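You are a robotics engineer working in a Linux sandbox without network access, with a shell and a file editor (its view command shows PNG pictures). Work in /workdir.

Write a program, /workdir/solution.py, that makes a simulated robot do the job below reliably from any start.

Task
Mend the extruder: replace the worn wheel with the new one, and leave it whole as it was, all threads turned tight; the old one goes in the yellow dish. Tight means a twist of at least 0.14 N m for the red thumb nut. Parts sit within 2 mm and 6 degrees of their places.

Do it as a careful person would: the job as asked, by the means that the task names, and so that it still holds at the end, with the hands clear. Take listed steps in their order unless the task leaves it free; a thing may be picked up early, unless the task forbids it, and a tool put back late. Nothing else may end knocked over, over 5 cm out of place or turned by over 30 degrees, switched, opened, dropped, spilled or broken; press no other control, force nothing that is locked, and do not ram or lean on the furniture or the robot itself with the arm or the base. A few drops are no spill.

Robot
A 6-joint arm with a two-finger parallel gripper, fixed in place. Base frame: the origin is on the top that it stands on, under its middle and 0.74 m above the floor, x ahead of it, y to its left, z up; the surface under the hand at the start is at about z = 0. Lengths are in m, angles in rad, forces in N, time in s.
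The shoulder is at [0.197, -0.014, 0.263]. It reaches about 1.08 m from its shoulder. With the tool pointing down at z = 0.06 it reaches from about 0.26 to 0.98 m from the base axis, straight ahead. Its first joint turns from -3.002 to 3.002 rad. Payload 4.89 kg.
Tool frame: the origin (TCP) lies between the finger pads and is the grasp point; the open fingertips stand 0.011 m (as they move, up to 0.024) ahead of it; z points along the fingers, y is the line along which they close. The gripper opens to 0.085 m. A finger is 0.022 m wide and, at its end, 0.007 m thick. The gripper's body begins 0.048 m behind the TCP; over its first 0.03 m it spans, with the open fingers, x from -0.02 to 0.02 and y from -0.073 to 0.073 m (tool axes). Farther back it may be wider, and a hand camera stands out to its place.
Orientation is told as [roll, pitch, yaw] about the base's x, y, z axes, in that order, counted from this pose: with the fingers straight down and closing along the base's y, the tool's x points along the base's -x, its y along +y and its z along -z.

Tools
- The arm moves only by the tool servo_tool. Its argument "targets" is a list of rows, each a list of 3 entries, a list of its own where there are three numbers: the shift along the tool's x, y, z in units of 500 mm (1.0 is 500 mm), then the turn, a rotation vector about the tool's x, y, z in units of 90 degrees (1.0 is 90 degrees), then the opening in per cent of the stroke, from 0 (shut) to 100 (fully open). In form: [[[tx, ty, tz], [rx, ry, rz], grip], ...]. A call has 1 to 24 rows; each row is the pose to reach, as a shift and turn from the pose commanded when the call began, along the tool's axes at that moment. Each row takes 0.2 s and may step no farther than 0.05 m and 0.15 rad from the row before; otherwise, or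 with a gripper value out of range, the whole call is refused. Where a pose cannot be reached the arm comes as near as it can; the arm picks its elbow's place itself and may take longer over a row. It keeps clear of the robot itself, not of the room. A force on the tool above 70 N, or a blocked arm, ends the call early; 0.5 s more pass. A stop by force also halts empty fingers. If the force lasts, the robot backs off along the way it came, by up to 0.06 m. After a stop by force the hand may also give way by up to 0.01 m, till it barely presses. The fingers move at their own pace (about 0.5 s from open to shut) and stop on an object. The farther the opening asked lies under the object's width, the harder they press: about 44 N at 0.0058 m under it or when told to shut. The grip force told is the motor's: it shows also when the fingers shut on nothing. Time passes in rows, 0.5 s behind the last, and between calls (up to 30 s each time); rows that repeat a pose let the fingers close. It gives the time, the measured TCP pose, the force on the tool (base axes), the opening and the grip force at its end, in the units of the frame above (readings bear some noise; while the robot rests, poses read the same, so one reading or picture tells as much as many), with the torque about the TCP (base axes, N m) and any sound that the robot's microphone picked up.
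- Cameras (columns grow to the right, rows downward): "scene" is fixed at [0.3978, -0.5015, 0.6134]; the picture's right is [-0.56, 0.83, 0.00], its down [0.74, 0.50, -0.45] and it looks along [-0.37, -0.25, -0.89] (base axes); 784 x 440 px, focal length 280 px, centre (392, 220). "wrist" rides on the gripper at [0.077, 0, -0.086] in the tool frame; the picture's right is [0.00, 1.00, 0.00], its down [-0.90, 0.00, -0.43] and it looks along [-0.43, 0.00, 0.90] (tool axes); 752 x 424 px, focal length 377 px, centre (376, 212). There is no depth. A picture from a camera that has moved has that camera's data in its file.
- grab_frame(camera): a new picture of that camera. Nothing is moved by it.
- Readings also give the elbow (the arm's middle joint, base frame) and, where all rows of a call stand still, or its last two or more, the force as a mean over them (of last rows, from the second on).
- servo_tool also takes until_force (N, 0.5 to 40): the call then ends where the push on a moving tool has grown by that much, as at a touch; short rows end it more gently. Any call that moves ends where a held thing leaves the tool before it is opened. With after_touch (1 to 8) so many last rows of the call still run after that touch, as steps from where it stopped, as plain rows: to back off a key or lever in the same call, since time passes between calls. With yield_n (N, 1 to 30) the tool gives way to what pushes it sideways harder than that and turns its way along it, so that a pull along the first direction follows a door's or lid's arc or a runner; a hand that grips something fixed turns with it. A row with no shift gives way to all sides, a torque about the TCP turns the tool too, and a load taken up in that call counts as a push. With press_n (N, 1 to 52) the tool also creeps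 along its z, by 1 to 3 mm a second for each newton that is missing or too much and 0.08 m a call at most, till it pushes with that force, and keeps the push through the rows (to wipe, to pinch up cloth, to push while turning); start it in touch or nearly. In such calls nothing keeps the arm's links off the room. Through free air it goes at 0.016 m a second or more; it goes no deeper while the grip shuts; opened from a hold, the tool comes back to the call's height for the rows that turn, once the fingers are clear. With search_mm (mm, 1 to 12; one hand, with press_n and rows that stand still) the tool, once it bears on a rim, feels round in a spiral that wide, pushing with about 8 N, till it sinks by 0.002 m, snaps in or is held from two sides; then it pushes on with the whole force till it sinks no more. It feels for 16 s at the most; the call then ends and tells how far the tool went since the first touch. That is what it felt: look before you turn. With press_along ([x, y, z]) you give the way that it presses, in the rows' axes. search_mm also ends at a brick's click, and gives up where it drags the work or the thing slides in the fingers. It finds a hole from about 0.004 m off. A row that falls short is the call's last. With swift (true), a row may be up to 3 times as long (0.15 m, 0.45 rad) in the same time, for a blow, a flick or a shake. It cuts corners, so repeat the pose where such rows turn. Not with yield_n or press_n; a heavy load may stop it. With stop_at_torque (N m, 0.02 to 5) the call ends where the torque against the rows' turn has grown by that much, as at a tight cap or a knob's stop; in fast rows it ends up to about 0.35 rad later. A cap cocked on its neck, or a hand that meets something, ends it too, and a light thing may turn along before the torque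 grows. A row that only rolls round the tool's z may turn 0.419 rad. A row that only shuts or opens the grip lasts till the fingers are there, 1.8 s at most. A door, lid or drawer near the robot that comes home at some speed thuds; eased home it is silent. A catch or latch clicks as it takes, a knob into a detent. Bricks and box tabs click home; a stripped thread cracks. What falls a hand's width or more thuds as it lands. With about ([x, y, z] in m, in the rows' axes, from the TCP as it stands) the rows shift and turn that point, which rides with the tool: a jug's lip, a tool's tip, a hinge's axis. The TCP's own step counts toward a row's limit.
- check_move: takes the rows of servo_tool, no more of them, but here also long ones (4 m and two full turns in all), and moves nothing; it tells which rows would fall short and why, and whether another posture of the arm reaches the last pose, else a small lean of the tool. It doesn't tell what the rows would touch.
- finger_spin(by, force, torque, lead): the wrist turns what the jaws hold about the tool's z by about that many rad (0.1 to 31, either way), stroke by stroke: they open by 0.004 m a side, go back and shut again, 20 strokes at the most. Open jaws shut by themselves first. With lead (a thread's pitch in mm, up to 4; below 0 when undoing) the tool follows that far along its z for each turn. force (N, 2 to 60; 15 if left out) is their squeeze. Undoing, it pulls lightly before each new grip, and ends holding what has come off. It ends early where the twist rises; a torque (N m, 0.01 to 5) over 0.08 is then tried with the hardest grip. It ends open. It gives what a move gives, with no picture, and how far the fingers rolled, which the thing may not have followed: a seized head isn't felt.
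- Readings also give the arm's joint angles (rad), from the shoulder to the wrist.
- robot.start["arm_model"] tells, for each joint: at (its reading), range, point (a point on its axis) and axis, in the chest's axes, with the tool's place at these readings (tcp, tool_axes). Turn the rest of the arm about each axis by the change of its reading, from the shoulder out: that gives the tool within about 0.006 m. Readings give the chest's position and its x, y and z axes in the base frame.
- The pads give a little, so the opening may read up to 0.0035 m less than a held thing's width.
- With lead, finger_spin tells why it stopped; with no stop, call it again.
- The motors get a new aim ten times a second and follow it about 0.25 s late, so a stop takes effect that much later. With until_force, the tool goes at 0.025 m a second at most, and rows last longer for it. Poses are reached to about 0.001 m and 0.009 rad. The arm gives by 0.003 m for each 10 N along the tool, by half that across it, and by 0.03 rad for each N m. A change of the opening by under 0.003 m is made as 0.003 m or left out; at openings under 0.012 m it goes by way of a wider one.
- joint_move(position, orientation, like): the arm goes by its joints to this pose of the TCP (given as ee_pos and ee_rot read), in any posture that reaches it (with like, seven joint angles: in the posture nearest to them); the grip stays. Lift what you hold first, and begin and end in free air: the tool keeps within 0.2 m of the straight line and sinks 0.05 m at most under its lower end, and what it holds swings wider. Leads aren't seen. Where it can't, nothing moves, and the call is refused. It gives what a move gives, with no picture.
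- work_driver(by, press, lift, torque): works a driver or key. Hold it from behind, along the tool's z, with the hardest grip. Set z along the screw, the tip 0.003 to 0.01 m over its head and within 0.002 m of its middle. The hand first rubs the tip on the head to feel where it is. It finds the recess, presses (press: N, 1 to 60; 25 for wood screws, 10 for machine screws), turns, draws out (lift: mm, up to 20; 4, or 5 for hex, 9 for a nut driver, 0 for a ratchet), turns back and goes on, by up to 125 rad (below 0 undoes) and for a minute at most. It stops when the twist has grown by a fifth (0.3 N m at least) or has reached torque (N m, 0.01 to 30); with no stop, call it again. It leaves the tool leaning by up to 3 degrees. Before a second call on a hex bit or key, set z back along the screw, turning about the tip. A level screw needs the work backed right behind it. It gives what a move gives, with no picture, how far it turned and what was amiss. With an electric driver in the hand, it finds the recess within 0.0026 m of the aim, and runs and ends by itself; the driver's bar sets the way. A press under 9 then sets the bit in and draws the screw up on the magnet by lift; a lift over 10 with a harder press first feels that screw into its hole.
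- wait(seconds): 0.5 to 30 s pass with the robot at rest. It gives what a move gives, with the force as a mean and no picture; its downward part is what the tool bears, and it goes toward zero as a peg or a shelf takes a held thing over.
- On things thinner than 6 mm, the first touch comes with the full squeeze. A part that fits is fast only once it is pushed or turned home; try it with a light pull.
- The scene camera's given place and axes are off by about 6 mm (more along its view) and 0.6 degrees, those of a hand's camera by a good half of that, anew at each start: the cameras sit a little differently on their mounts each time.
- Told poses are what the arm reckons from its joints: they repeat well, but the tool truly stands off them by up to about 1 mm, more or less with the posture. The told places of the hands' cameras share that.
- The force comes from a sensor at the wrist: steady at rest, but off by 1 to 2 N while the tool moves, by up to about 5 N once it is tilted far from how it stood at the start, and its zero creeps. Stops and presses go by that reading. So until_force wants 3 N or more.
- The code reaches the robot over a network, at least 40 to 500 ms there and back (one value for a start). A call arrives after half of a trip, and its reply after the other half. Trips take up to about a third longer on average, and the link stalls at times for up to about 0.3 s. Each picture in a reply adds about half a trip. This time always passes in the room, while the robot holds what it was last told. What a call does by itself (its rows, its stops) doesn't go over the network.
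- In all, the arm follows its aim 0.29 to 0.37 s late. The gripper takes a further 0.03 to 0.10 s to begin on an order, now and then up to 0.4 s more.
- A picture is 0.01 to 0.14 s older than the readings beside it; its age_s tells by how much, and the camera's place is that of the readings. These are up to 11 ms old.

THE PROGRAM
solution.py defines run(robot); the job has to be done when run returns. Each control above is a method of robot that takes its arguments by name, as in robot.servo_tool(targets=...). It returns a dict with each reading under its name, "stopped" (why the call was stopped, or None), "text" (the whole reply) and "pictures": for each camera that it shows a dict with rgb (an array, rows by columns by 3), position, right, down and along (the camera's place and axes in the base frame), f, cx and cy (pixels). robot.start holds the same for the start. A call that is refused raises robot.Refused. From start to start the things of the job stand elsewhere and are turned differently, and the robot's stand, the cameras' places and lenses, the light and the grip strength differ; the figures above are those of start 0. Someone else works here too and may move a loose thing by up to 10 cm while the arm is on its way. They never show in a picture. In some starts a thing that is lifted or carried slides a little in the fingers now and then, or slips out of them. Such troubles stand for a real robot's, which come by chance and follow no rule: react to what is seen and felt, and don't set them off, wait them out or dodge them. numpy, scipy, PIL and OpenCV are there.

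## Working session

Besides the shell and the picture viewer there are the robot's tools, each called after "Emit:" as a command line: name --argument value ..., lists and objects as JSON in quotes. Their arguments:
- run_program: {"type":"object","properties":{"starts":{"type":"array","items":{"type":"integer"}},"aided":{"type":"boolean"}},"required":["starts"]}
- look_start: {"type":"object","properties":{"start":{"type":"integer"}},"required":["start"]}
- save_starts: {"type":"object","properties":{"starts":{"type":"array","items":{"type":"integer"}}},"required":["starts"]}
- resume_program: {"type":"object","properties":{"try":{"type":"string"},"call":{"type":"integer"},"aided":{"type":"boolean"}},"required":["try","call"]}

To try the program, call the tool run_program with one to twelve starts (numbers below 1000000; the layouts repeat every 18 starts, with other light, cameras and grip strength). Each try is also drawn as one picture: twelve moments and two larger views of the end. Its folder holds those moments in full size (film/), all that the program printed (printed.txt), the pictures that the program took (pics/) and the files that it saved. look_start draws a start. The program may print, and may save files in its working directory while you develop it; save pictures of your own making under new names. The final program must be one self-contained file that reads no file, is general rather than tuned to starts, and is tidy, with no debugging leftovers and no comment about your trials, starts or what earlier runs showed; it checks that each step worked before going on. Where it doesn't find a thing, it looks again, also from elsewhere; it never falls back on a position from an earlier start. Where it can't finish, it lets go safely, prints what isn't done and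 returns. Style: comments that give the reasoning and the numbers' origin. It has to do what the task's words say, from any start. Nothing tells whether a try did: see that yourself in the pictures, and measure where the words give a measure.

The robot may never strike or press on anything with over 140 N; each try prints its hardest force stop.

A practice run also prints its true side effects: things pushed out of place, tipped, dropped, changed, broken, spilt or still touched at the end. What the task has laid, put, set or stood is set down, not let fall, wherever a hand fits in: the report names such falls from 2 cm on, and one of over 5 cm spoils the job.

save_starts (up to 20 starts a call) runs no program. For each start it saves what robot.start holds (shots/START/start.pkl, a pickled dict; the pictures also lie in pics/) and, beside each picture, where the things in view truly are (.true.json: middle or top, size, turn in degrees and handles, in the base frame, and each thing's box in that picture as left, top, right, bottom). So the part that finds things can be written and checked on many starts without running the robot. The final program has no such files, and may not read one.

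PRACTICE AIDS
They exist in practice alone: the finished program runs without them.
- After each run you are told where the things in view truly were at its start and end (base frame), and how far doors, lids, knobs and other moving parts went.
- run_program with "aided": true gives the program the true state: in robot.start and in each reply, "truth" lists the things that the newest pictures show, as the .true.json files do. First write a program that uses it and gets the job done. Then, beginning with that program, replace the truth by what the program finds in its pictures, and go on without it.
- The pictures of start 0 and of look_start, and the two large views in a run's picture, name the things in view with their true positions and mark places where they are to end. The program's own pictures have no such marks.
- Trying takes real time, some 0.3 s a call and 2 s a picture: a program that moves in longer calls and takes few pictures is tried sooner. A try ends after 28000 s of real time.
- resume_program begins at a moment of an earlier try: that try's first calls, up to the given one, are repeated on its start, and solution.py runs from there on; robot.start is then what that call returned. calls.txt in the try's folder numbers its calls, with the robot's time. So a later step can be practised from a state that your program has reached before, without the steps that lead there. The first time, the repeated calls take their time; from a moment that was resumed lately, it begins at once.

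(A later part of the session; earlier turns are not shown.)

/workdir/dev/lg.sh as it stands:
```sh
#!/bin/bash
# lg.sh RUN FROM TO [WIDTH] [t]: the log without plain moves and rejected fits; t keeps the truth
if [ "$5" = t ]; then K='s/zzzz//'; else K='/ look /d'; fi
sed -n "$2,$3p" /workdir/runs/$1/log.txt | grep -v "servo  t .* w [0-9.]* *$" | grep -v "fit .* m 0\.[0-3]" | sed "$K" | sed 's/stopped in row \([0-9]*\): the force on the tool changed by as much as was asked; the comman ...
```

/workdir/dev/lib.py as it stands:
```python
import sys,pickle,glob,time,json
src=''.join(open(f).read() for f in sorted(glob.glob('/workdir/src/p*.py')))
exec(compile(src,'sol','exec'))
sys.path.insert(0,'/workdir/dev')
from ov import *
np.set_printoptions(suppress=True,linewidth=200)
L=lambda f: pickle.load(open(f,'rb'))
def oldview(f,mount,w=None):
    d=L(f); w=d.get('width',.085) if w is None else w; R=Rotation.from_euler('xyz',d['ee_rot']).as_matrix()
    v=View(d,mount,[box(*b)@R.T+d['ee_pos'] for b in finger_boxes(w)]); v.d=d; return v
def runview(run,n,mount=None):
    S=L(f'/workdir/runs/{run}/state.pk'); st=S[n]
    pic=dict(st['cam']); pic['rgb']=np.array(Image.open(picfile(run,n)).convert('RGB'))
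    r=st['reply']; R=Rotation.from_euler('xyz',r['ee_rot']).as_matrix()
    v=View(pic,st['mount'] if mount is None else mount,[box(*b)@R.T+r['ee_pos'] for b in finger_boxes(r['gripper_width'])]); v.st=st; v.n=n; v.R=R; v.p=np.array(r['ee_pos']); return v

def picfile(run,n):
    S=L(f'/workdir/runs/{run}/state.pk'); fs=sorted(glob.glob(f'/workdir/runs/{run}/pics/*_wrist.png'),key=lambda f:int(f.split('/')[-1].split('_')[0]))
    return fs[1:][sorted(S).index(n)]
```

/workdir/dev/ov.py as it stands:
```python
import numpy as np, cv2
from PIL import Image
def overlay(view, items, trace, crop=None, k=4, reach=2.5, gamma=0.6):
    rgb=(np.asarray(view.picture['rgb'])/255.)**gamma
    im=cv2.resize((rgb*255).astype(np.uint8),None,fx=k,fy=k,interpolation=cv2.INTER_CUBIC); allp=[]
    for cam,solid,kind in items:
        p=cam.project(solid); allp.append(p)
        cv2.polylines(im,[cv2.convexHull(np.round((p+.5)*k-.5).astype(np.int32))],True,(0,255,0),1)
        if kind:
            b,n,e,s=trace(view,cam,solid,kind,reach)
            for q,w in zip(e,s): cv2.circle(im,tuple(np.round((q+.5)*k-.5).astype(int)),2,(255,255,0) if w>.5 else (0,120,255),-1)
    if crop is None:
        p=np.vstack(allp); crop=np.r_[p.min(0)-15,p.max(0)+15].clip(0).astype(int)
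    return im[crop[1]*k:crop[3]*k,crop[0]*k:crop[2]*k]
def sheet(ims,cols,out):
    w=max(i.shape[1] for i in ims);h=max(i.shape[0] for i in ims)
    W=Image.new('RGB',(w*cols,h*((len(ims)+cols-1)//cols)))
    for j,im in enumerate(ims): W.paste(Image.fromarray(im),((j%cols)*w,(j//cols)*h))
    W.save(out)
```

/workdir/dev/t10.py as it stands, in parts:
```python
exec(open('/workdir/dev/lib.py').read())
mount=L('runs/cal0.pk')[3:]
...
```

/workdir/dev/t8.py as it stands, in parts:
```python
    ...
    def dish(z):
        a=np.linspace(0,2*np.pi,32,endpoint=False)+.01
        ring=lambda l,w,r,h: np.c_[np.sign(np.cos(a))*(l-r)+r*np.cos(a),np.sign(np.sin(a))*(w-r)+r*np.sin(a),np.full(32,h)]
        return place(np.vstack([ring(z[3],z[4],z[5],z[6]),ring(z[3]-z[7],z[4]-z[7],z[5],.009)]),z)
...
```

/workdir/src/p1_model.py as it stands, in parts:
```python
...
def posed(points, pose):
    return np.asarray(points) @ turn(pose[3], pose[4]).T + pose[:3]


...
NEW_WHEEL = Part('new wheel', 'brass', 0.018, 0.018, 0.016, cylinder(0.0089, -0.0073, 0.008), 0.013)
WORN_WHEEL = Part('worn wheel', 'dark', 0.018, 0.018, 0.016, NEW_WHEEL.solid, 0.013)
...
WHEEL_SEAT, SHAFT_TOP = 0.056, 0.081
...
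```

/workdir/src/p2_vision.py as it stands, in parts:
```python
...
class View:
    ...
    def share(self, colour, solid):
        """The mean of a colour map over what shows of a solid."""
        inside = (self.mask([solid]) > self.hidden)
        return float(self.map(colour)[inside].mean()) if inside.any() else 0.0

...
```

```bash
cd /workdir && dev/lg.sh 016_start3 1 80 220 t
```

```text
> find_extruder
 #2 look w wheel [0.502, 0.188, 0.017] y73.0 t0; r cover [0.453, 0.099, 0.087] y45.0 t0; umb nut [0.426, 0.072, 0.098] y45.0 t0; umb nut [0.479, 0.126, 0.098] y45.0 t0
 #3 look w wheel [0.502, 0.188, 0.017] y73.0 t0; r cover [0.453, 0.099, 0.087] y45.0 t0; umb nut [0.426, 0.072, 0.098] y45.0 t0; umb nut [0.479, 0.126, 0.098] y45.0 t0
 #6 look w wheel [0.502, 0.188, 0.017] y73.0 t0; r cover [0.453, 0.099, 0.087] y45.0 t0; umb nut [0.426, 0.072, 0.098] y45.0 t0; umb nut [0.479, 0.126, 0.098] y45.0 t0; ow dish [0.365, 0.151, 0.02] y-44.0 t0
   fit dark [0.4562 0.0973 0.009 0.7840] m 0.6583 from [0.4571 0.0965 0.0090]
 #8 look w wheel [0.502, 0.188, 0.017] y73.0 t0; r cover [0.453, 0.099, 0.087] y45.0 t0; umb nut [0.426, 0.072, 0.098] y45.0 t0; umb nut [0.479, 0.126, 0.098] y45.0 t0; ow dish [0.365, 0.151, 0.02] y-44.0 t0
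   fit dark [0.4479 0.411 0.009 1.0278] m 0.4064 from [0.4485 0.413 0.0090]
   fit dark [0.4548 0.1024 0.009 0.7837] m 0.7235 from [0.4529 0.1048 0.0090]
 #11 look w wheel [0.502, 0.188, 0.017] y73.0 t0; r cover [0.453, 0.099, 0.087] y45.0 t0; umb nut [0.426, 0.072, 0.098] y45.0 t0; umb nut [0.479, 0.126, 0.098] y45.0 t0; ow dish [0.365, 0.151, 0.02] y-44.0 t0
   fit dark [0.4514 0.0958 0.009 0.7854] m 0.8117 from [0.4522 0.0944 0.0090]
 #14 look w wheel [0.502, 0.188, 0.017] y73.0 t0; r cover [0.453, 0.099, 0.087] y45.0 t0; umb nut [0.426, 0.072, 0.098] y45.0 t0; umb nut [0.479, 0.126, 0.098] y45.0 t0; ow dish [0.365, 0.151, 0.02] y-44.0 t0
 #16 look w wheel [0.502, 0.188, 0.017] y73.0 t0; r cover [0.453, 0.099, 0.087] y45.0 t0; umb nut [0.426, 0.072, 0.098] y45.0 t0; umb nut [0.479, 0.126, 0.098] y45.0 t0; ow dish [0.365, 0.151, 0.02] y-44.0 t0
 #18 look w wheel [0.502, 0.188, 0.017] y73.0 t0; r cover [0.453, 0.099, 0.087] y45.0 t0; umb nut [0.426, 0.072, 0.098] y45.0 t0; umb nut [0.479, 0.126, 0.098] y45.0 t0; ow dish [0.365, 0.151, 0.02] y-44.0 t0
 > fit_mount (V14, V16, V18) (14, 7, 4, 2.5)
 < fit_mount ([0.453 0.0993 0.009 0.7812], [0.0023 -0.001 0.0004 -0.0021 -0.0012 -0.0027], 0.622)
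< find_extruder (V14, V16, V18)
> calibrate (V14, V16, V18)
 #20 servo {'until_force': 4} t 37.0 (0.4525, 0.0993, 0.1281) (-0.002, -0.003, 2.351) F (-0.1, 0.2, 0.4) T (-0.05, -0.01, 0.01) w 0.0  
 #21 servo {'until_force': 4} t 41.0 (0.4524, 0.0995, 0.1159) (-0.002, -0.003, 2.351) F (0.1, 0.6, 0.6) T (-0.09, -0.01, 0.04) w 0.0  STOP touch
 #23 look w wheel [0.502, 0.188, 0.017] y73.0 t0; r cover [0.45, 0.102, 0.091] y45.0 t5; umb nut [0.422, 0.076, 0.102] y45.0 t5; umb nut [0.476, 0.13, 0.102] y45.0 t5; ow dish [0.365, 0.151, 0.02] y-44.0 t0
 #25 look w wheel [0.502, 0.188, 0.017] y73.0 t0; r cover [0.45, 0.102, 0.091] y45.0 t5; umb nut [0.422, 0.076, 0.102] y45.0 t5; umb nut [0.476, 0.13, 0.102] y45.0 t5; ow dish [0.365, 0.151, 0.02] y-44.0 t0
 #27 look w wheel [0.502, 0.188, 0.017] y73.0 t0; r cover [0.45, 0.102, 0.091] y45.0 t5; umb nut [0.422, 0.076, 0.102] y45.0 t5; umb nut [0.476, 0.13, 0.102] y45.0 t5; ow dish [0.365, 0.151, 0.02] y-44.0 t0
 > fit_mount (V23, V25, V27, V14, V16, V18) (12, 6, 3, 2.5)
 < fit_mount ([0.4501 0.1026 0.0087 0.7636], [0.0039 -0.0001 0.0031 -0.0156 0.0062 -0.0140], 0.3964)
<! calibrate Unfinished('the extruder does not look as it should')
> stand_clear
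```

View /workdir/runs/016_start3/film.png

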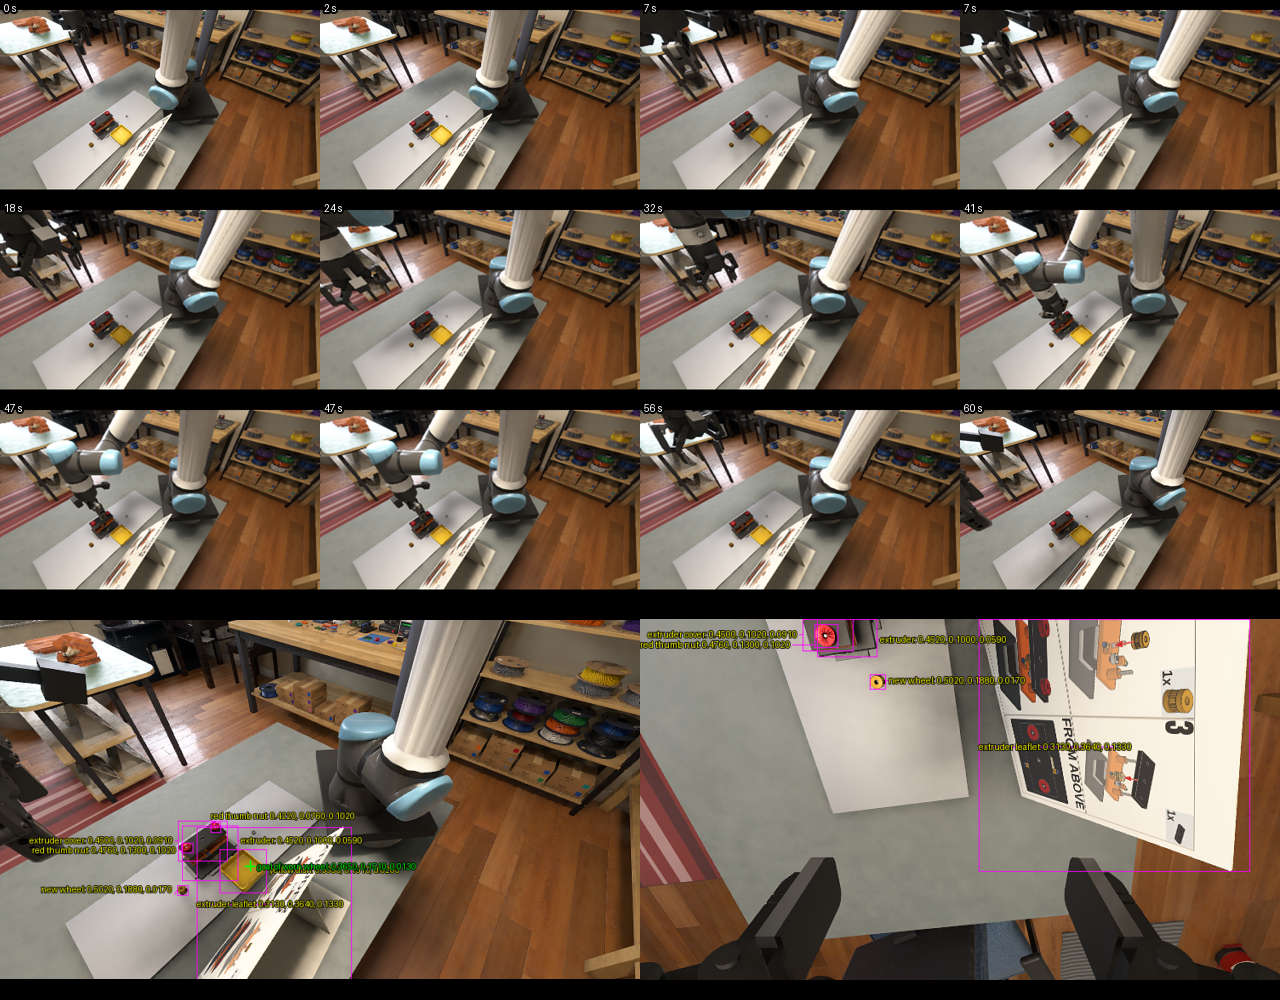

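```bash
cd /workdir && grep -n "#2[12] " runs/016_start3/log.txt | cut -c1-200; echo ---- 9; grep -n "^> \|^<!" runs/016_start9/log.txt | head -12; n=$(grep -n "^> scrap" runs/016_start9/log.txt | head -1 | cut -d: -f1); sed -n "$n,$((n+32))p" runs/016_start9/log.txt | grep -v "servo\| look" | cut -c1-170; echo ---- 15; n=$(grep -n "^> fit_new" runs/016_start15/log.txt | head -1 | cut -d: -f1); sed -n "$n,$((n+52))p" runs/016_start15/log.txt | grep -v " look\|m 0\.[0-3]" | cut -c1-190
```

```text
31: #21 servo {'until_force': 4} t 41.0000 (0.4524, 0.0995, 0.1159) (-0.0020, -0.0030, 2.3510) F (0.1000, 0.6000, 0.6000) T (-0.0900, -0.0100, 0.0400) w 0.0000  STOP touch
32: #22 servo  t 42.6000 (0.4531, 0.0993, 0.1507) (0.0050, 0.0000, 2.3510) F (-0.5000, 0.5000, 0.0000) T (-0.0800, -0.0500, -0.0100) w 0.0853  
---- 9
1:> find_extruder
27:> calibrate (V13, V15, V17)
53:> take_off_nut 1 False
88:> take_off_nut -1 False
122:> take_off_cover False
156:> scrap_worn_wheel False
225:<! scrap_worn_wheel Setback('the worn wheel was not found')
227:> scrap_worn_wheel True
297:<! scrap_worn_wheel Setback('the worn wheel was not found')
299:> scrap_worn_wheel True
369:<! scrap_worn_wheel Setback('the worn wheel was not found')
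371:> scrap_worn_wheel True
> scrap_worn_wheel False
 > find dish dish
  > spot dish (V85, V87) [0.6120 0.2937 0.0190 0.7833 0.0000]
     fit yellow [0.6116 0.2944 0.0199 0.7819 0.0000] m 0.8406 from [0.6110 0.2974 0.0191]
     fit yellow [0.6406 0.3235 0.0195 0.7858 0.0000] m 0.1766 from [0.6436 0.3298 0.0191]
     fit yellow [0.5833 0.2665 0.0196 0.7781 0.0000] m 0.2277 from [0.5784 0.2649 0.0191]
  < spot [0.6116 0.2944 0.0199 0.7819 0.0000]
 < find ([0.6116 0.2944 0.0199 0.7819 0.0000], (V85, V87))
 > inspect False
    fit orange [0.5222 0.1700 0.0091 0.7828 0.0000] m 0.8500 from [0.5224 0.1699 0.0091]
 < inspect (V89, V91)
   extruder [0.5222 0.1700 0.0091 0.7828 0.0000] facing 1
 > rests_at worn wheel [0.5222 0.1700 0.0731 0.7828 0.0000] (V89, V91) 0.0040
    fit dark [0.5225 0.1696 0.0737 0.7828 0.0000] m 0.7840 from [0.5222 0.1700 0.0731]
    fit dark [0.5225 0.1696 0.0738 0.7828 0.0000] m 0.7845 from [0.5222 0.1700 0.0771]
 < rests_at None
 > pick_up worn wheel worn wheel
  > find worn wheel worn wheel
   > spot worn wheel (V93, V96)
      fit dark [0.3711 0.3481 0.0146 0.7830 0.0000] m 0.3750 from [0.3750 0.3531 0.0171]
---- 15
> fit_new_wheel False
 > inspect False
  #104 servo  t 572.7000 (0.5233, 0.0985, 0.1510) (0.0000, 0.0020, 0.7730) F (0.8000, -0.3000, 1.2000) T (0.0800, 0.1200, -0.0100) w 0.0851  
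  #106 servo  t 577.2000 (0.5235, 0.0985, 0.1507) (0.0040, 0.0020, 2.3540) F (0.4000, -0.1000, 0.8000) T (0.0500, 0.0900, 0.0100) w 0.0851  
    fit orange [0.5235 0.0981 0.0088 0.7794 0.0000] m 0.8508 from [0.5232 0.0982 0.0088]
 < inspect (V105, V107)
   extruder [0.5235 0.0981 0.0088 0.7794 0.0000] facing 1
 > rests_at new wheel [0.5235 0.0981 0.0728 0.7794 0.0000] (V105, V107) 0.0000
 < rests_at None
 > pick_up new wheel new wheel 0.0070
  > find new wheel new wheel
   #108 servo  t 580.4000 (0.3382, 0.0168, 0.1590) (0.0000, -0.0060, 2.3530) F (0.9000, -0.2000, 0.8000) T (0.0800, 0.1300, -0.0100) w 0.0851  
   #110 servo  t 585.1000 (0.3385, 0.0169, 0.1586) (0.0010, -0.0020, 0.7760) F (1.3000, -0.4000, 1.0000) T (0.0900, 0.1900, 0.0000) w 0.0851  
   > spot new wheel (V109, V111) [0.3384 0.0171 0.0163 0.7791 0.0000]
      fit brass [0.3390 0.0163 0.0166 0.7791 0.0000] m 0.9409 from [0.3420 0.0151 0.0168]
   < spot [0.3390 0.0163 0.0166 0.7791 0.0000]
  < find ([0.3390 0.0163 0.0166 0.7791 0.0000], (V109, V111))
  > grip_yaw new wheel [0.3390 0.0163 0.0166 0.7791 0.0000] (V109, V111) 0.0070
  < grip_yaw 0.7794
  > grasp new wheel [0.3390 0.0163 0.0166 0.7791 0.0000] 0.7794 0.0070
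   #112 servo  t 587.8000 (0.3344, 0.0115, 0.1462) (0.0030, -0.0020, 0.7760) F (1.3000, -0.6000, 1.6000) T (0.1100, 0.1900, 0.0200) w 0.0301  
   #113 servo  t 589.3000 (0.3337, 0.0106, 0.0651) (0.0030, -0.0020, 0.7760) F (1.0000, -0.5000, 1.2000) T (0.0800, 0.1400, 0.0200) w 0.0301  
   #114 servo  t 590.7000 (0.3345, 0.0115, 0.0648) (0.0030, -0.0020, 0.7760) F (1.0000, -0.4000, 1.5000) T (0.0600, 0.1400, 0.0100) w 0.0301  
   #115 servo {'until_force': 5} t 592.1000 (0.3345, 0.0115, 0.0648) (0.0030, -0.0020, 0.7760) F (1.1000, -0.4000, 1.3000) T (0.0700, 0.1500, 0.0100) w 0.0301 out of reach, approached as far
   #116 servo  t 593.5000 (0.3346, 0.0115, 0.0648) (0.0020, 0.0000, 0.7780) F (0.7000, -0.4000, 1.0000) T (0.0700, 0.1000, 0.0000) w 0.0000  
  <! grasp Setback('the fingers missed the new wheel')
 <! pick_up Setback('the fingers missed the new wheel')
<! fit_new_wheel Setback('the fingers missed the new wheel')
#117 servo  t 594.9000 (0.3345, 0.0115, 0.0648) (0.0020, 0.0000, 0.7780) F (0.6000, -0.6000, 1.1000) T (0.1000, 0.0900, 0.0000) w 0.0301  
#118 servo  t 597.0000 (0.3342, 0.0117, 0.1663) (0.0000, 0.0000, 0.7780) F (0.8000, -0.4000, 0.9000) T (0.0800, 0.1200, 0.0000) w 0.0301  
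> fit_new_wheel True
 > inspect False
  #119 servo  t 599.6000 (0.5226, 0.0992, 0.1638) (0.0020, 0.0000, 0.7780) F (0.5000, -0.8000, 1.1000) T (0.1400, 0.0800, 0.0000) w 0.0851  
  #121 servo  t 604.1000 (0.5229, 0.0987, 0.1604) (0.0040, 0.0000, 2.3560) F (1.0000, -0.2000, 1.0000) T (0.0500, 0.1500, 0.0200) w 0.0851  
    fit orange [0.5232 0.0980 0.0088 0.7799 0.0000] m 0.8666 from [0.5235 0.0981 0.0088]
 < inspect (V120, V122)
   extruder [0.5232 0.0980 0.0088 0.7799 0.0000] facing 1
 > rests_at new wheel [0.5232 0.0980 0.0728 0.7799 0.0000] (V120, V122) 0.0000
 < rests_at None
 > pick_up new wheel new wheel 0.0070
  > find new wheel new wheel
   #123 servo  t 607.3000 (0.3397, 0.0167, 0.1660) (0.0040, 0.0000, 2.3550) F (1.3000, -0.3000, 0.6000) T (0.0900, 0.1800, 0.0200) w 0.0851  
```

```bash
cd /workdir && grep -h "out of reach\|short" runs/016_start*/log.txt | sed 's/.* w [0-9.]* //' | sort | uniq -c | sort -rn | head; grep -c "out of reach" runs/016_start*/log.txt; python3 - <<'EOF'
import pickle
s=pickle.load(open('/workdir/shots/15/start.pkl','rb')); print(s['arm_model']); print(s['chest position'])
EOF
cat > /tmp/t.py <<'EOF'
exec(open('/workdir/dev/lib.py').read())
ims=[]
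for run,ns,part in (('016_start9',(89,91),WORN_WHEEL),):
  for n in ns:
    v=runview(run,n); p=np.array([0.5225,0.1696,0.0737,0.78,0]); s=posed(part.solid,p)
    print(v.share('vivid',s)); ims.append(overlay(v,[(v.camera,s,part.colour)],trace,k=6))
import re
for run in ('016_start1','016_start16'):
  t=open(f'runs/{run}/log.txt').read()
  i=t.index("<! fit_new_wheel"); print(t[i-420:i+60])
  ns=re.findall(r'< inspect \(V(\d+), V(\d+)\)',t[:i])[-1]
  for n in ns:
    v=runview(run,int(n)); p=np.r_[posed([0,0,WHEEL_SEAT+.008],v.st['extruder']),0,0]; s=posed(NEW_WHEEL.solid,p)
    print(v.share('brass',s)); ims.append(overlay(v,[(v.camera,s,'brass')],trace,k=6))
sheet(ims,3,'/tmp/a.png')
EOF
python3 /tmp/t.py
```

```text
      5 out of reach, approached as far as the arm can: row 2 (row 2: the arm would meet the robot's body; short by 0.006 m and 0.0 rad) 
      1 out of reach, approached as far as the arm can: row 2 (row 2: the arm would meet the robot's body; short by 0.004 m and 0.0 rad) 
runs/016_start0/log.txt:0
runs/016_start1/log.txt:0
runs/016_start15/log.txt:6
runs/016_start16/log.txt:0
runs/016_start17/log.txt:0
runs/016_start3/log.txt:0
runs/016_start5/log.txt:0
runs/016_start9/log.txt:0
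{'at': [0.42953, 0.13509, 0.0, 1.75196, 1.8867, 1.57027, 0.42795], 'range': [[-2.96706, 2.96706], [-1.65806, 1.95477], [0.0, 0.0], [0.03491, 2.86234], [-1.15192, 4.76475], [-2.96706, 2.96706], [-3.05433, 3.05433]], 'point': [[0.06, 0.0, 0.0], [0.0025, 0.1255, 0.0], [0.0025, 0.1255, 0.0], [0.1091, 0.0302, 0.4212], [0.4478, 0.1853, 0.2993], [0.395, 0.3008, 0.2993], [0.4858, 0.3425, 0.1992]], 'axis': [[0.0, 0.0, 1.0], [-0.4164, 0.9092, 0.0], [0.0, 0.0, 0.0], [-0.4164, 0.9092, 0.0], [0.4164, -0.9092, 0.0], [-0.9092, -0.4164, 0.0004], [-0.0006, 0.0003, -1.0]], 'slides': [False, False, False, False, False, False, False], 'tcp': [0.4857, 0.3425, 0.0572], 'tool_axes': [[-1.0, -0.0016, 0.0006], [-0.0016, 1.0, 0.0003], [-0.0006, 0.0003, -1.0]]}
[0.0001, -0.0001, 0.2631]
0.5781501531600952
0.6073402762413025
4, 0.294, 0.021] y52.0 t0; ow dish [0.541, 0.294, 0.02] y45.0 t0
    fit orange [0.4512 0.1694 0.0085 0.7911 0.0000] m 0.8237 from [0.4510 0.1696 0.0085]
 < inspect (V132, V134)
   extruder [0.4512 0.1694 0.0085 0.7911 0.0000] facing 1
 > rests_at new wheel [0.4512 0.1694 0.0725 0.7911 0.0000] (V132, V134) 0.0000
    fit brass [0.4511 0.1700 0.0738 0.7911 0.0000] m 0.7087 from [0.4512 0.1694 0.0725]
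 < rests_at None
<! fit_new_wheel Setback('the new wheel is not down on its s
0.7567028999328613
0.7756745219230652
1, 0.294, 0.021] y46.0 t0; ow dish [0.541, 0.293, 0.02] y45.0 t0
    fit orange [0.4520 0.1703 0.0092 0.7895 0.0000] m 0.8375 from [0.4518 0.1702 0.0092]
 < inspect (V128, V130)
   extruder [0.4520 0.1703 0.0092 0.7895 0.0000] facing 1
 > rests_at new wheel [0.4520 0.1703 0.0732 0.7895 0.0000] (V128, V130) 0.0000
    fit brass [0.4521 0.1701 0.0745 0.7895 0.0000] m 0.7326 from [0.4520 0.1703 0.0732]
 < rests_at None
<! fit_new_wheel Setback('the new wheel is not down on its s
0.739812433719635
0.7892382740974426
```

View /tmp/a.png

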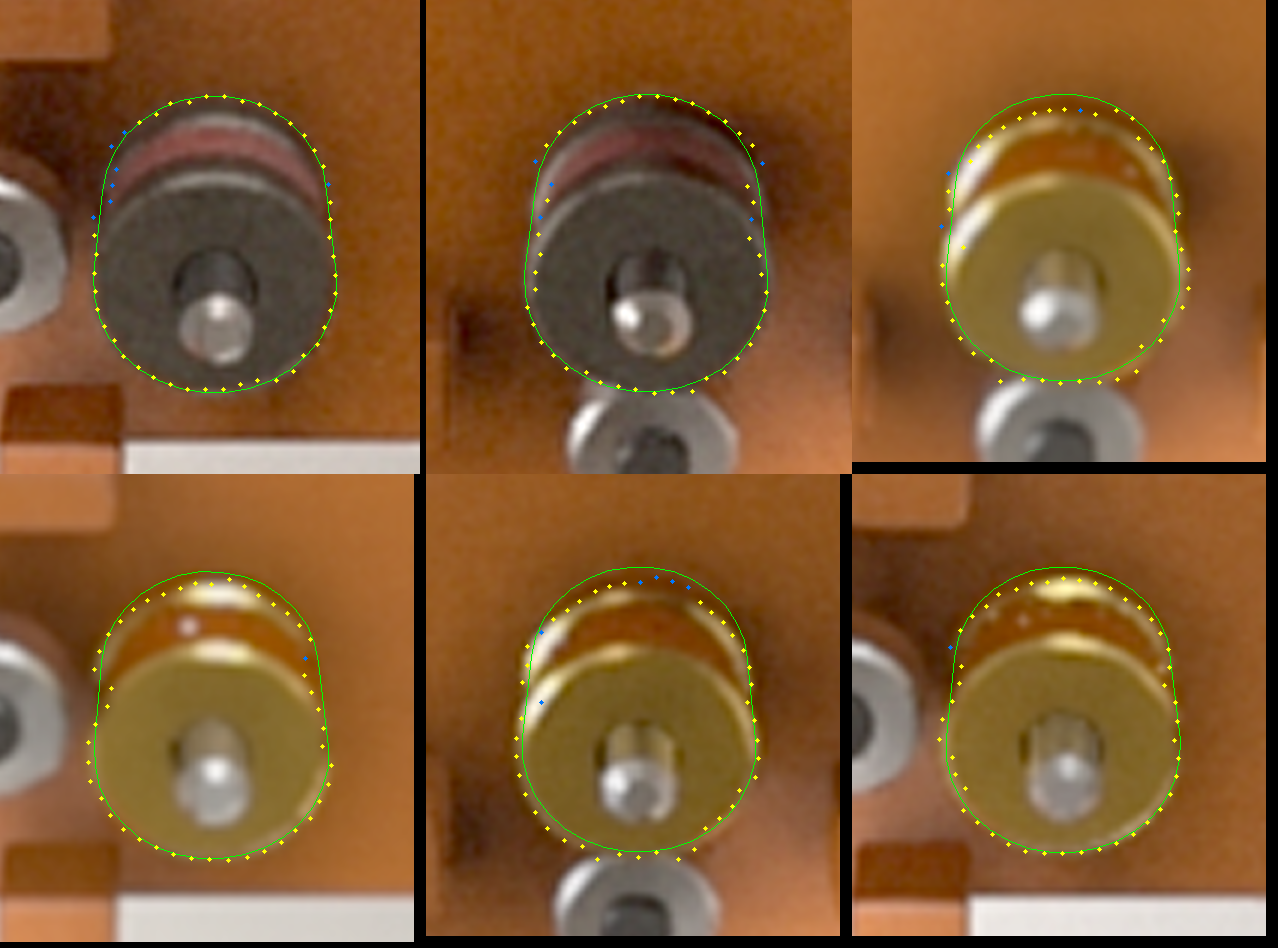

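```bash
cd /workdir && cat > dev/ctx.sh <<'EOF'
#!/bin/bash
# ctx.sh RUN N BEFORE AFTER [WIDTH]: the log round the N-th setback, compact
f=/workdir/runs/$1/log.txt; n=$(grep -n "^<!" $f | sed -n "$2p" | cut -d: -f1)
sed -n "$((n-$3)),$((n+$4))p" $f | grep -v "fit .* m 0\.[0-3]" | sed 's/ 0\.0000\]/]/g; s/\(\.[0-9][0-9]*[1-9]\|\.[0-9]\)0*\([,) ]\)/\1\2/g; s/ T ([^)]*)//; s/; ow dish[^;]*//' | cut -c1-${5:-230}
EOF
chmod +x dev/ctx.sh; echo == 0/1; dev/ctx.sh 016_start0 1 18 8; echo == 0/2;  dev/ctx.sh 016_start0 2 30 0
```

```text
== 0/1
      fit dark [0.0861 -0.1852 0.0146 -1.5761] m 0.5938 from [0.0869 -0.1855 0.0135]
      fit dark [0.2805 -0.2598 0.0133 -0.0022] m 0.9994 from [0.2787 -0.258 0.0135]
   < spot [0.2805 -0.2598 0.0133 -0.0022]
  < find ([0.2805 -0.2598 0.0133 -0.0022], (V138, V140))
  > grip_yaw cover [0.2805 -0.2598 0.0133 -0.0022] (V138, V140) 0.0000
  < grip_yaw 3.1394
  > grasp cover [0.2805 -0.2598 0.0133 -0.0022] 3.1394 0.0000
   #141 servo  t 612.0 (0.2804, -0.2598, 0.1461) (-0.002, -0.002, 3.138) F (-0.6, -0.6, 0.9) w 0.0585  
   #142 servo  t 613.4 (0.2801, -0.2602, 0.0548) (-0.004, -0.002, 3.14) F (0.3, -0.4, 0.6) w 0.0585  
   #143 servo  t 614.5 (0.28, -0.2601, 0.0547) (-0.002, -0.002, 3.14) F (0.0, -0.3, 0.4) w 0.0585  
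   #144 servo {'until_force': 5} t 616.8 (0.2808, -0.2599, 0.0319) (-0.002, -0.002, 3.14) F (-0.2, 0.1, 0.4) w 0.0585  
   #145 servo  t 618.3 (0.2809, -0.2603, 0.0329) (-0.002, -0.002, 3.14) F (-3.3, 9.5, 35.1) w 0.0  
  <! grasp Setback('the fingers missed the cover')
 <! pick_up Setback('the fingers missed the cover')
<! fit_cover Setback('the fingers missed the cover')
#146 servo  t 619.4 (0.281, -0.2604, 0.0325) (0.0, 0.0, 3.14) F (0.6, 0.1, 3.9) w 0.03  
#147 servo  t 621.3 (0.2804, -0.259, 0.1466) (0.002, 0.0, 3.139) F (0.0, -0.2, 0.1) w 0.03  
> fit_cover True
 > inspect True
  #148 servo  t 625.0 (0.2496, -0.4894, 0.151) (0.003, 0.002, -1.576) F (-0.5, 0.5, 0.3) w 0.0851  
  #149 look w wheel [0.25, -0.489, 0.073] y-132.0 t0; r cover [0.202, -0.254, 0.014] y0.0 t0; umb nut [0.33, -0.38, 0.016] y-86.0 t0; umb nut [0.241, -0.33, 0.016] y-91.0 t0; n wheel [0.275, -0.64, 0.021] y-90.0 t0
  #150 servo  t 629.0 (0.2496, -0.4893, 0.1508) (0.0, -0.002, -0.002) F (0.0, -0.7, 0.7) w 0.0851  
  #151 look w wheel [0.25, -0.489, 0.073] y-132.0 t0; r cover [0.202, -0.254, 0.014] y0.0 t0; umb nut [0.33, -0.38, 0.016] y-86.0 t0; umb nut [0.241, -0.33, 0.016] y-91.0 t0; n wheel [0.275, -0.64, 0.021] y-90.0 t0
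== 0/2
  < grip_yaw 3.1332
  > grasp cover [0.202 -0.2537 0.0138 -0.0084] 3.1332 0.0000
   #160 servo  t 647.9 (0.2083, -0.254, 0.1475) (0.004, 0.002, -2.908) F (0.5, -1.0, 0.5) w 0.0581  
   #161 servo  t 649.0 (0.2026, -0.2539, 0.1463) (-0.003, -0.002, 3.133) F (-0.6, -0.8, 0.6) w 0.0581  
   #162 servo  t 650.4 (0.2022, -0.2531, 0.0549) (-0.005, -0.004, 3.133) F (-0.1, -0.8, 0.6) w 0.0581  
   #163 servo  t 651.5 (0.2022, -0.2533, 0.0549) (-0.003, -0.002, 3.133) F (-0.7, -0.4, 1.0) w 0.0581  
   #164 servo {'until_force': 5} t 653.8 (0.202, -0.2538, 0.0329) (0.003, 0.003, 3.133) F (0.1, -0.1, 0.8) w 0.0581  
   #165 servo  t 655.5 (0.202, -0.2536, 0.0332) (0.002, 0.002, 3.134) F (0.0, -0.5, 1.0) w 0.046  
  < grasp Hold[-0.0 0.0 -0.0194] lean 0.000
  > in_hand Hold[-0.0 0.0 -0.0194] lean 0.000
   #166 look w wheel [0.25, -0.489, 0.073] y-132.0 t0; r cover [0.202, -0.253, 0.014] y0.0 t0; umb nut [0.33, -0.38, 0.016] y-86.0 t0; umb nut [0.241, -0.33, 0.016] y-91.0 t0
  < in_hand ([0.0 -0.0002 -0.0194], 0.0051, 0.9734)
 < pick_up Hold[0.0 -0.0002 -0.0194] lean 0.005
 > thread_on Hold[0.0 -0.0002 -0.0194] lean 0.005 [0.2501 -0.4891 0.0875 -1.5721] 0.02 12
  #167 servo  t 658.5 (0.2021, -0.2532, 0.1459) (0.002, 0.002, 3.134) F (-0.7, -0.7, -0.1) w 0.046  
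  #168 servo  t 661.8 (0.2496, -0.4891, 0.1458) (0.0, 0.004, -1.571) F (-0.2, -0.1, 0.7) w 0.046  
  #169 servo  t 662.7 (0.2501, -0.4894, 0.1339) (0.0, 0.003, -1.575) F (-0.3, -0.5, 0.2) w 0.046  
  > in_hand Hold[0.0 -0.0002 -0.0194] lean 0.005
   #170 look w wheel [0.25, -0.489, 0.073] y-132.0 t0; r cover [0.25, -0.489, 0.11] y90.0 t0; umb nut [0.33, -0.38, 0.016] y-86.0 t0; umb nut [0.241, -0.33, 0.016] y-91.0 t0; n wheel [0.275, -0.64, 0.021] y-90.0 t0
  < in_hand ([-0.0018 -0.0008 -0.0194], 0.0547, 0.6013)
  > put_back Hold[0.0 -0.0002 -0.0194] lean 0.005 the cover slid in the fingers
   > put_down Hold[0.0 -0.0002 -0.0194] lean 0.005 [0.202 -0.2534 0.0138 3.1332]
    #171 servo  t 664.1 (0.2501, -0.4896, 0.1458) (0.0, 0.003, -1.575) F (0.0, -0.3, -0.3) w 0.046  
    #172 servo  t 667.4 (0.2028, -0.2536, 0.1449) (0.005, 0.0, 3.133) F (0.6, -1.2, -0.5) w 0.046  
    #173 servo  t 669.1 (0.2016, -0.2534, 0.0553) (0.005, 0.0, 3.136) F (-0.5, -1.0, 0.9) w 0.046  
    #174 servo {'until_force': 4} t 672.1 (0.202, -0.2538, 0.0369) (0.005, 0.0, 3.136) F (0.0, -0.2, 0.5) w 0.046  STOP touch
    #175 servo  t 673.2 (0.202, -0.2538, 0.037) (0.005, 0.0, 3.136) F (0.1, -0.2, 0.7) w 0.0585  
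    #176 servo  t 675.1 (0.2022, -0.253, 0.1464) (0.002, -0.004, 3.137) F (0.4, -1.0, 0.3) w 0.0585  
  <! put_back Setback('the cover slid in the fingers')
 <! thread_on Setback('the cover slid in the fingers')
<! fit_cover Setback('the cover slid in the fingers')
```

```bash
cd /workdir && echo == 5/1; dev/ctx.sh 016_start5 1 10 9; echo == 5/2;  dev/ctx.sh 016_start5 2 28 0 | grep -v "servo  t"; echo == 5/3;  dev/ctx.sh 016_start5 3 28 0 | grep -v "servo  t"; echo == 17/1; dev/ctx.sh 016_start17 1 10 9; echo == 17/2; dev/ctx.sh 016_start17 2 16 0
```

```text
== 5/1
   #171 servo  t 674.3 (0.5316, -0.301, 0.0347) (0.0, 0.002, -1.056) F (-0.2, 0.0, -0.2) w 0.0205  
  < grasp Hold[-0.0004 -0.0 -0.0209] lean 0.000
  > in_hand Hold[-0.0004 -0.0 -0.0209] lean 0.000
   #172 look w wheel [0.39, -0.3, 0.073] y-25.0 t0; r cover [0.39, -0.3, 0.088] y180.0 t0; umb nut [0.531, -0.3, 0.016] y96.0 t0; umb nut [0.511, -0.231, 0.016] y88.0 t0
  < in_hand ([0.0007 -0.0001 -0.0209], -0.0071, 0.9651)
 < pick_up Hold[0.0007 -0.0001 -0.0209] lean -0.007
 > thread_on Hold[0.0007 -0.0001 -0.0209] lean -0.007 [0.3526 -0.2994 0.1034 -0.0096] 0.006 6
  #173 servo  t 677.5 (0.5312, -0.3005, 0.1458) (0.0, 0.002, -1.056) F (0.2, 0.5, -1.0) w 0.0205  
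  #174 servo  t 678.7 (0.4827, -0.3004, 0.1457) (-0.004, -0.001, -0.771) F (0.1, 0.7, -0.3) w 0.0 heard: thud STOP stopped in row 3: the held thing left the tool; the commanded pose is now the measured one
 <! thread_on Setback('the thumb nut slipped out of the fingers')
<! fit_nut Setback('the thumb nut slipped out of the fingers')
#175 servo  t 680.0 (0.4826, -0.3004, 0.1457) (-0.004, -0.002, -0.77) F (0.2, 0.8, -0.4) w 0.03  
> fit_nut -1 True
 > inspect True
  #176 servo  t 682.6 (0.391, -0.3001, 0.151) (0.003, -0.004, -0.005) F (0.0, 0.4, -0.5) w 0.0851  
  #177 look w wheel [0.39, -0.3, 0.073] y-25.0 t0; r cover [0.39, -0.3, 0.088] y180.0 t0; umb nut [0.569, -0.33, 0.016] y45.0 t0; umb nut [0.511, -0.231, 0.016] y88.0 t0; n wheel [0.338, -0.197, 0.021] y0.0 t0
  #178 servo  t 686.8 (0.3912, -0.3001, 0.1507) (0.0, -0.002, 1.557) F (-0.2, 0.5, -0.7) w 0.0851  
  #179 look w wheel [0.39, -0.3, 0.073] y-25.0 t0; r cover [0.39, -0.3, 0.088] y180.0 t0; umb nut [0.569, -0.33, 0.016] y45.0 t0; umb nut [0.511, -0.231, 0.016] y88.0 t0; n wheel [0.338, -0.197, 0.021] y0.0 t0
    fit dark [0.391 -0.3004 0.0089 -0.0099] m 0.9017 from [0.391 -0.3004 0.0089]
 < inspect (V177, V179)
== 5/2
  > grasp thumb nut [0.5118 -0.2306 0.0141 -0.0038] -0.5341 0.0000
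   #219 servo {'until_force': 5} t 908.3 (0.5114, -0.2307, 0.0349) (-0.002, -0.001, -0.532) F (0.3, 0.5, -0.4) w 0.034  
  < grasp Hold[0.0003 0.0 -0.0208] lean 0.000
  > in_hand Hold[0.0003 0.0 -0.0208] lean 0.000
   #221 look w wheel [0.39, -0.3, 0.073] y-25.0 t0; r cover [0.39, -0.301, 0.088] y180.0 t0; umb nut [0.352, -0.3, 0.098] y26.0 t0; umb nut [0.511, -0.23, 0.016] y82.0 t0
  < in_hand ([0.0011 0.0002 -0.0208], -0.0174, 1.0)
 < pick_up Hold[0.0011 0.0002 -0.0208] lean -0.017
 > thread_on Hold[0.0011 0.0002 -0.0208] lean -0.017 [0.4283 -0.3008 0.1034 -0.0105] 0.006 6
  > in_hand Hold[0.0011 0.0002 -0.0208] lean -0.017
   #225 look w wheel [0.39, -0.3, 0.073] y-25.0 t0; r cover [0.39, -0.301, 0.088] y180.0 t0; umb nut [0.352, -0.3, 0.098] y26.0 t0; umb nut [0.426, -0.301, 0.121] y112.0 t0; n wheel [0.338, -0.197, 0.021] y0.0 t0
  < in_hand ([0.0033 -0.0001 -0.0208], -0.042, 0.8569)
  > put_back Hold[0.0011 0.0002 -0.0208] lean -0.017 the thumb nut slid in the fingers
   > put_down Hold[0.0011 0.0002 -0.0208] lean -0.017 [0.5124 -0.231 0.0141 -0.5341]
    #229 servo {'until_force': 4} t 924.4 (0.5117, -0.2306, 0.0333) (0.002, 0.002, -0.529) F (0.5, 0.3, 0.7) w 0.0205  STOP touch
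  <! put_back Setback('the thumb nut slid in the fingers')
 <! thread_on Setback('the thumb nut slid in the fingers')
<! fit_nut Setback('the thumb nut slid in the fingers')
== 5/3
  > grasp thumb nut [0.512 -0.2302 0.0147 -0.0038] -0.5354 0.0000
   #244 servo {'until_force': 5} t 949.5 (0.5117, -0.2298, 0.0354) (0.005, -0.002, -0.532) F (0.6, 0.3, -0.2) w 0.034  
  < grasp Hold[0.0004 -0.0 -0.0208] lean 0.000
  > in_hand Hold[0.0004 -0.0 -0.0208] lean 0.000
   #246 look w wheel [0.39, -0.3, 0.073] y-25.0 t0; r cover [0.39, -0.301, 0.088] y180.0 t0; umb nut [0.352, -0.3, 0.098] y26.0 t0; umb nut [0.511, -0.23, 0.016] y82.0 t1
  < in_hand ([0.0007 0.0001 -0.0208], -0.0189, 1.0)
 < pick_up Hold[0.0007 0.0001 -0.0208] lean -0.019
 > thread_on Hold[0.0007 0.0001 -0.0208] lean -0.019 [0.4283 -0.3007 0.1034 -0.0118] 0.006 6
  > in_hand Hold[0.0007 0.0001 -0.0208] lean -0.019
   #250 look w wheel [0.39, -0.3, 0.073] y-25.0 t0; r cover [0.39, -0.301, 0.088] y180.0 t0; umb nut [0.352, -0.3, 0.098] y26.0 t0; umb nut [0.427, -0.301, 0.121] y112.0 t0; n wheel [0.338, -0.197, 0.021] y0.0 t0
  < in_hand ([0.0037 -0.0001 -0.0208], -0.0484, 0.8023)
  > put_back Hold[0.0007 0.0001 -0.0208] lean -0.019 the thumb nut slid in the fingers
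   > put_down Hold[0.0007 0.0001 -0.0208] lean -0.019 [0.5123 -0.23 0.0147 -0.5354]
    #254 servo {'until_force': 4} t 965.6 (0.5121, -0.2299, 0.0333) (-0.003, 0.002, -0.534) F (0.4, 0.4, 0.4) w 0.0201  STOP touch
  <! put_back Setback('the thumb nut slid in the fingers')
 <! thread_on Setback('the thumb nut slid in the fingers')
<! fit_nut Setback('the thumb nut slid in the fingers')
== 17/1
   #138 servo {'until_force': 5} t 591.8 (0.7497, 0.2684, 0.0312) (0.005, -0.002, 0.794) F (-0.7, 0.2, 0.9) w 0.0585  
   #139 servo  t 593.5 (0.7495, 0.2684, 0.0314) (0.005, -0.002, 0.794) F (-1.3, 0.1, 1.2) w 0.046  
  < grasp Hold[0.0002 -0.0 -0.0189] lean 0.000
  > in_hand Hold[0.0002 -0.0 -0.0189] lean 0.000
   #140 look w wheel [0.558, 0.135, 0.073] y143.0 t0; r cover [0.749, 0.269, 0.014] y46.0 t0; umb nut [0.565, 0.283, 0.016] y137.0 t0; umb nut [0.693, 0.198, 0.016] y-47.0 t0; n wheel [0.647, 0.259, 0.021] y45.0 t0
  < in_hand ([0.0001 -0.0 -0.0189], -0.0068, 0.9831)
 < pick_up Hold[0.0001 -0.0 -0.0189] lean -0.007
 > thread_on Hold[0.0001 -0.0 -0.0189] lean -0.007 [0.5579 0.1344 0.087 0.7878] 0.02 12
  #141 servo  t 595.2 (0.7494, 0.268, 0.0962) (-0.006, -0.002, 0.794) F (-0.4, 0.5, 0.4) w 0.0  STOP stopped in row 6: the held thing left the tool; the commanded pose is now the measured one
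 <! thread_on Setback('the cover slipped out of the fingers')
<! fit_cover Setback('the cover slipped out of the fingers')
#142 servo  t 596.2 (0.7494, 0.2683, 0.0963) (-0.006, 0.0, 0.794) F (-0.5, 0.7, 0.3) w 0.03  
#143 servo  t 597.5 (0.7493, 0.2681, 0.146) (0.002, 0.002, 0.794) F (-1.1, 0.3, 0.9) w 0.03  
> fit_cover True
 > inspect True
  #144 servo  t 599.7 (0.5578, 0.1347, 0.1508) (0.004, 0.0, 0.786) F (-1.0, 0.8, 0.2) w 0.0848  
  #145 look w wheel [0.558, 0.135, 0.073] y143.0 t0; r cover [0.749, 0.269, 0.014] y46.0 t0; umb nut [0.565, 0.283, 0.016] y137.0 t0; umb nut [0.693, 0.198, 0.016] y-47.0 t0; n wheel [0.647, 0.259, 0.021] y45.0 t0
  #146 servo  t 603.5 (0.5579, 0.1338, 0.1505) (0.0, 0.002, 2.362) F (0.1, 0.6, 0.5) w 0.0848  
  #147 look w wheel [0.558, 0.135, 0.073] y143.0 t0; r cover [0.749, 0.269, 0.014] y46.0 t0; umb nut [0.565, 0.283, 0.016] y137.0 t0; umb nut [0.693, 0.198, 0.016] y-47.0 t0; n wheel [0.647, 0.259, 0.021] y45.0 t0
== 17/2
      fit dark [0.7659 0.2852 0.0129 0.7951] m 0.5212 from [0.7707 0.287 0.0130]
      fit dark [0.7138 0.2322 0.0128 0.7913] m 0.4549 from [0.7099 0.229 0.0130]
   < spot [0.7496 0.2687 0.013 0.7950]
  < find ([0.7496 0.2687 0.013 0.7950], (V153, V155))
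  > grip_yaw cover [0.7496 0.2687 0.013 0.7950] (V153, V155) 0.0000
  < grip_yaw 0.7950
  > grasp cover [0.7496 0.2687 0.013 0.7950] 0.795 0.0000
   #156 servo  t 618.9 (0.7499, 0.2688, 0.1453) (0.002, 0.0, 0.796) F (-0.3, 0.4, 0.2) w 0.058  
   #157 servo  t 620.1 (0.7504, 0.269, 0.0547) (0.001, 0.0, 0.794) F (-0.4, 0.1, 0.6) w 0.058  
   #158 servo  t 621.2 (0.7502, 0.2689, 0.0548) (0.001, 0.0, 0.794) F (-0.2, 0.0, 0.7) w 0.058  
   #159 servo  t 622.2 (0.7492, 0.2683, 0.0537) (0.001, 0.0, 0.794) F (-0.2, 0.0, 0.9) w 0.058  
   #160 servo {'until_force': 5} t 624.6 (0.7501, 0.2686, 0.0373) (0.0, 0.0, 0.794) F (-0.8, 1.0, 1.5) w 0.058  STOP touch
  <! grasp Setback('something is in the way of the fingers at the cover')
 <! pick_up Setback('something is in the way of the fingers at the cover')
<! fit_cover Setback('something is in the way of the fingers at the cover')
```

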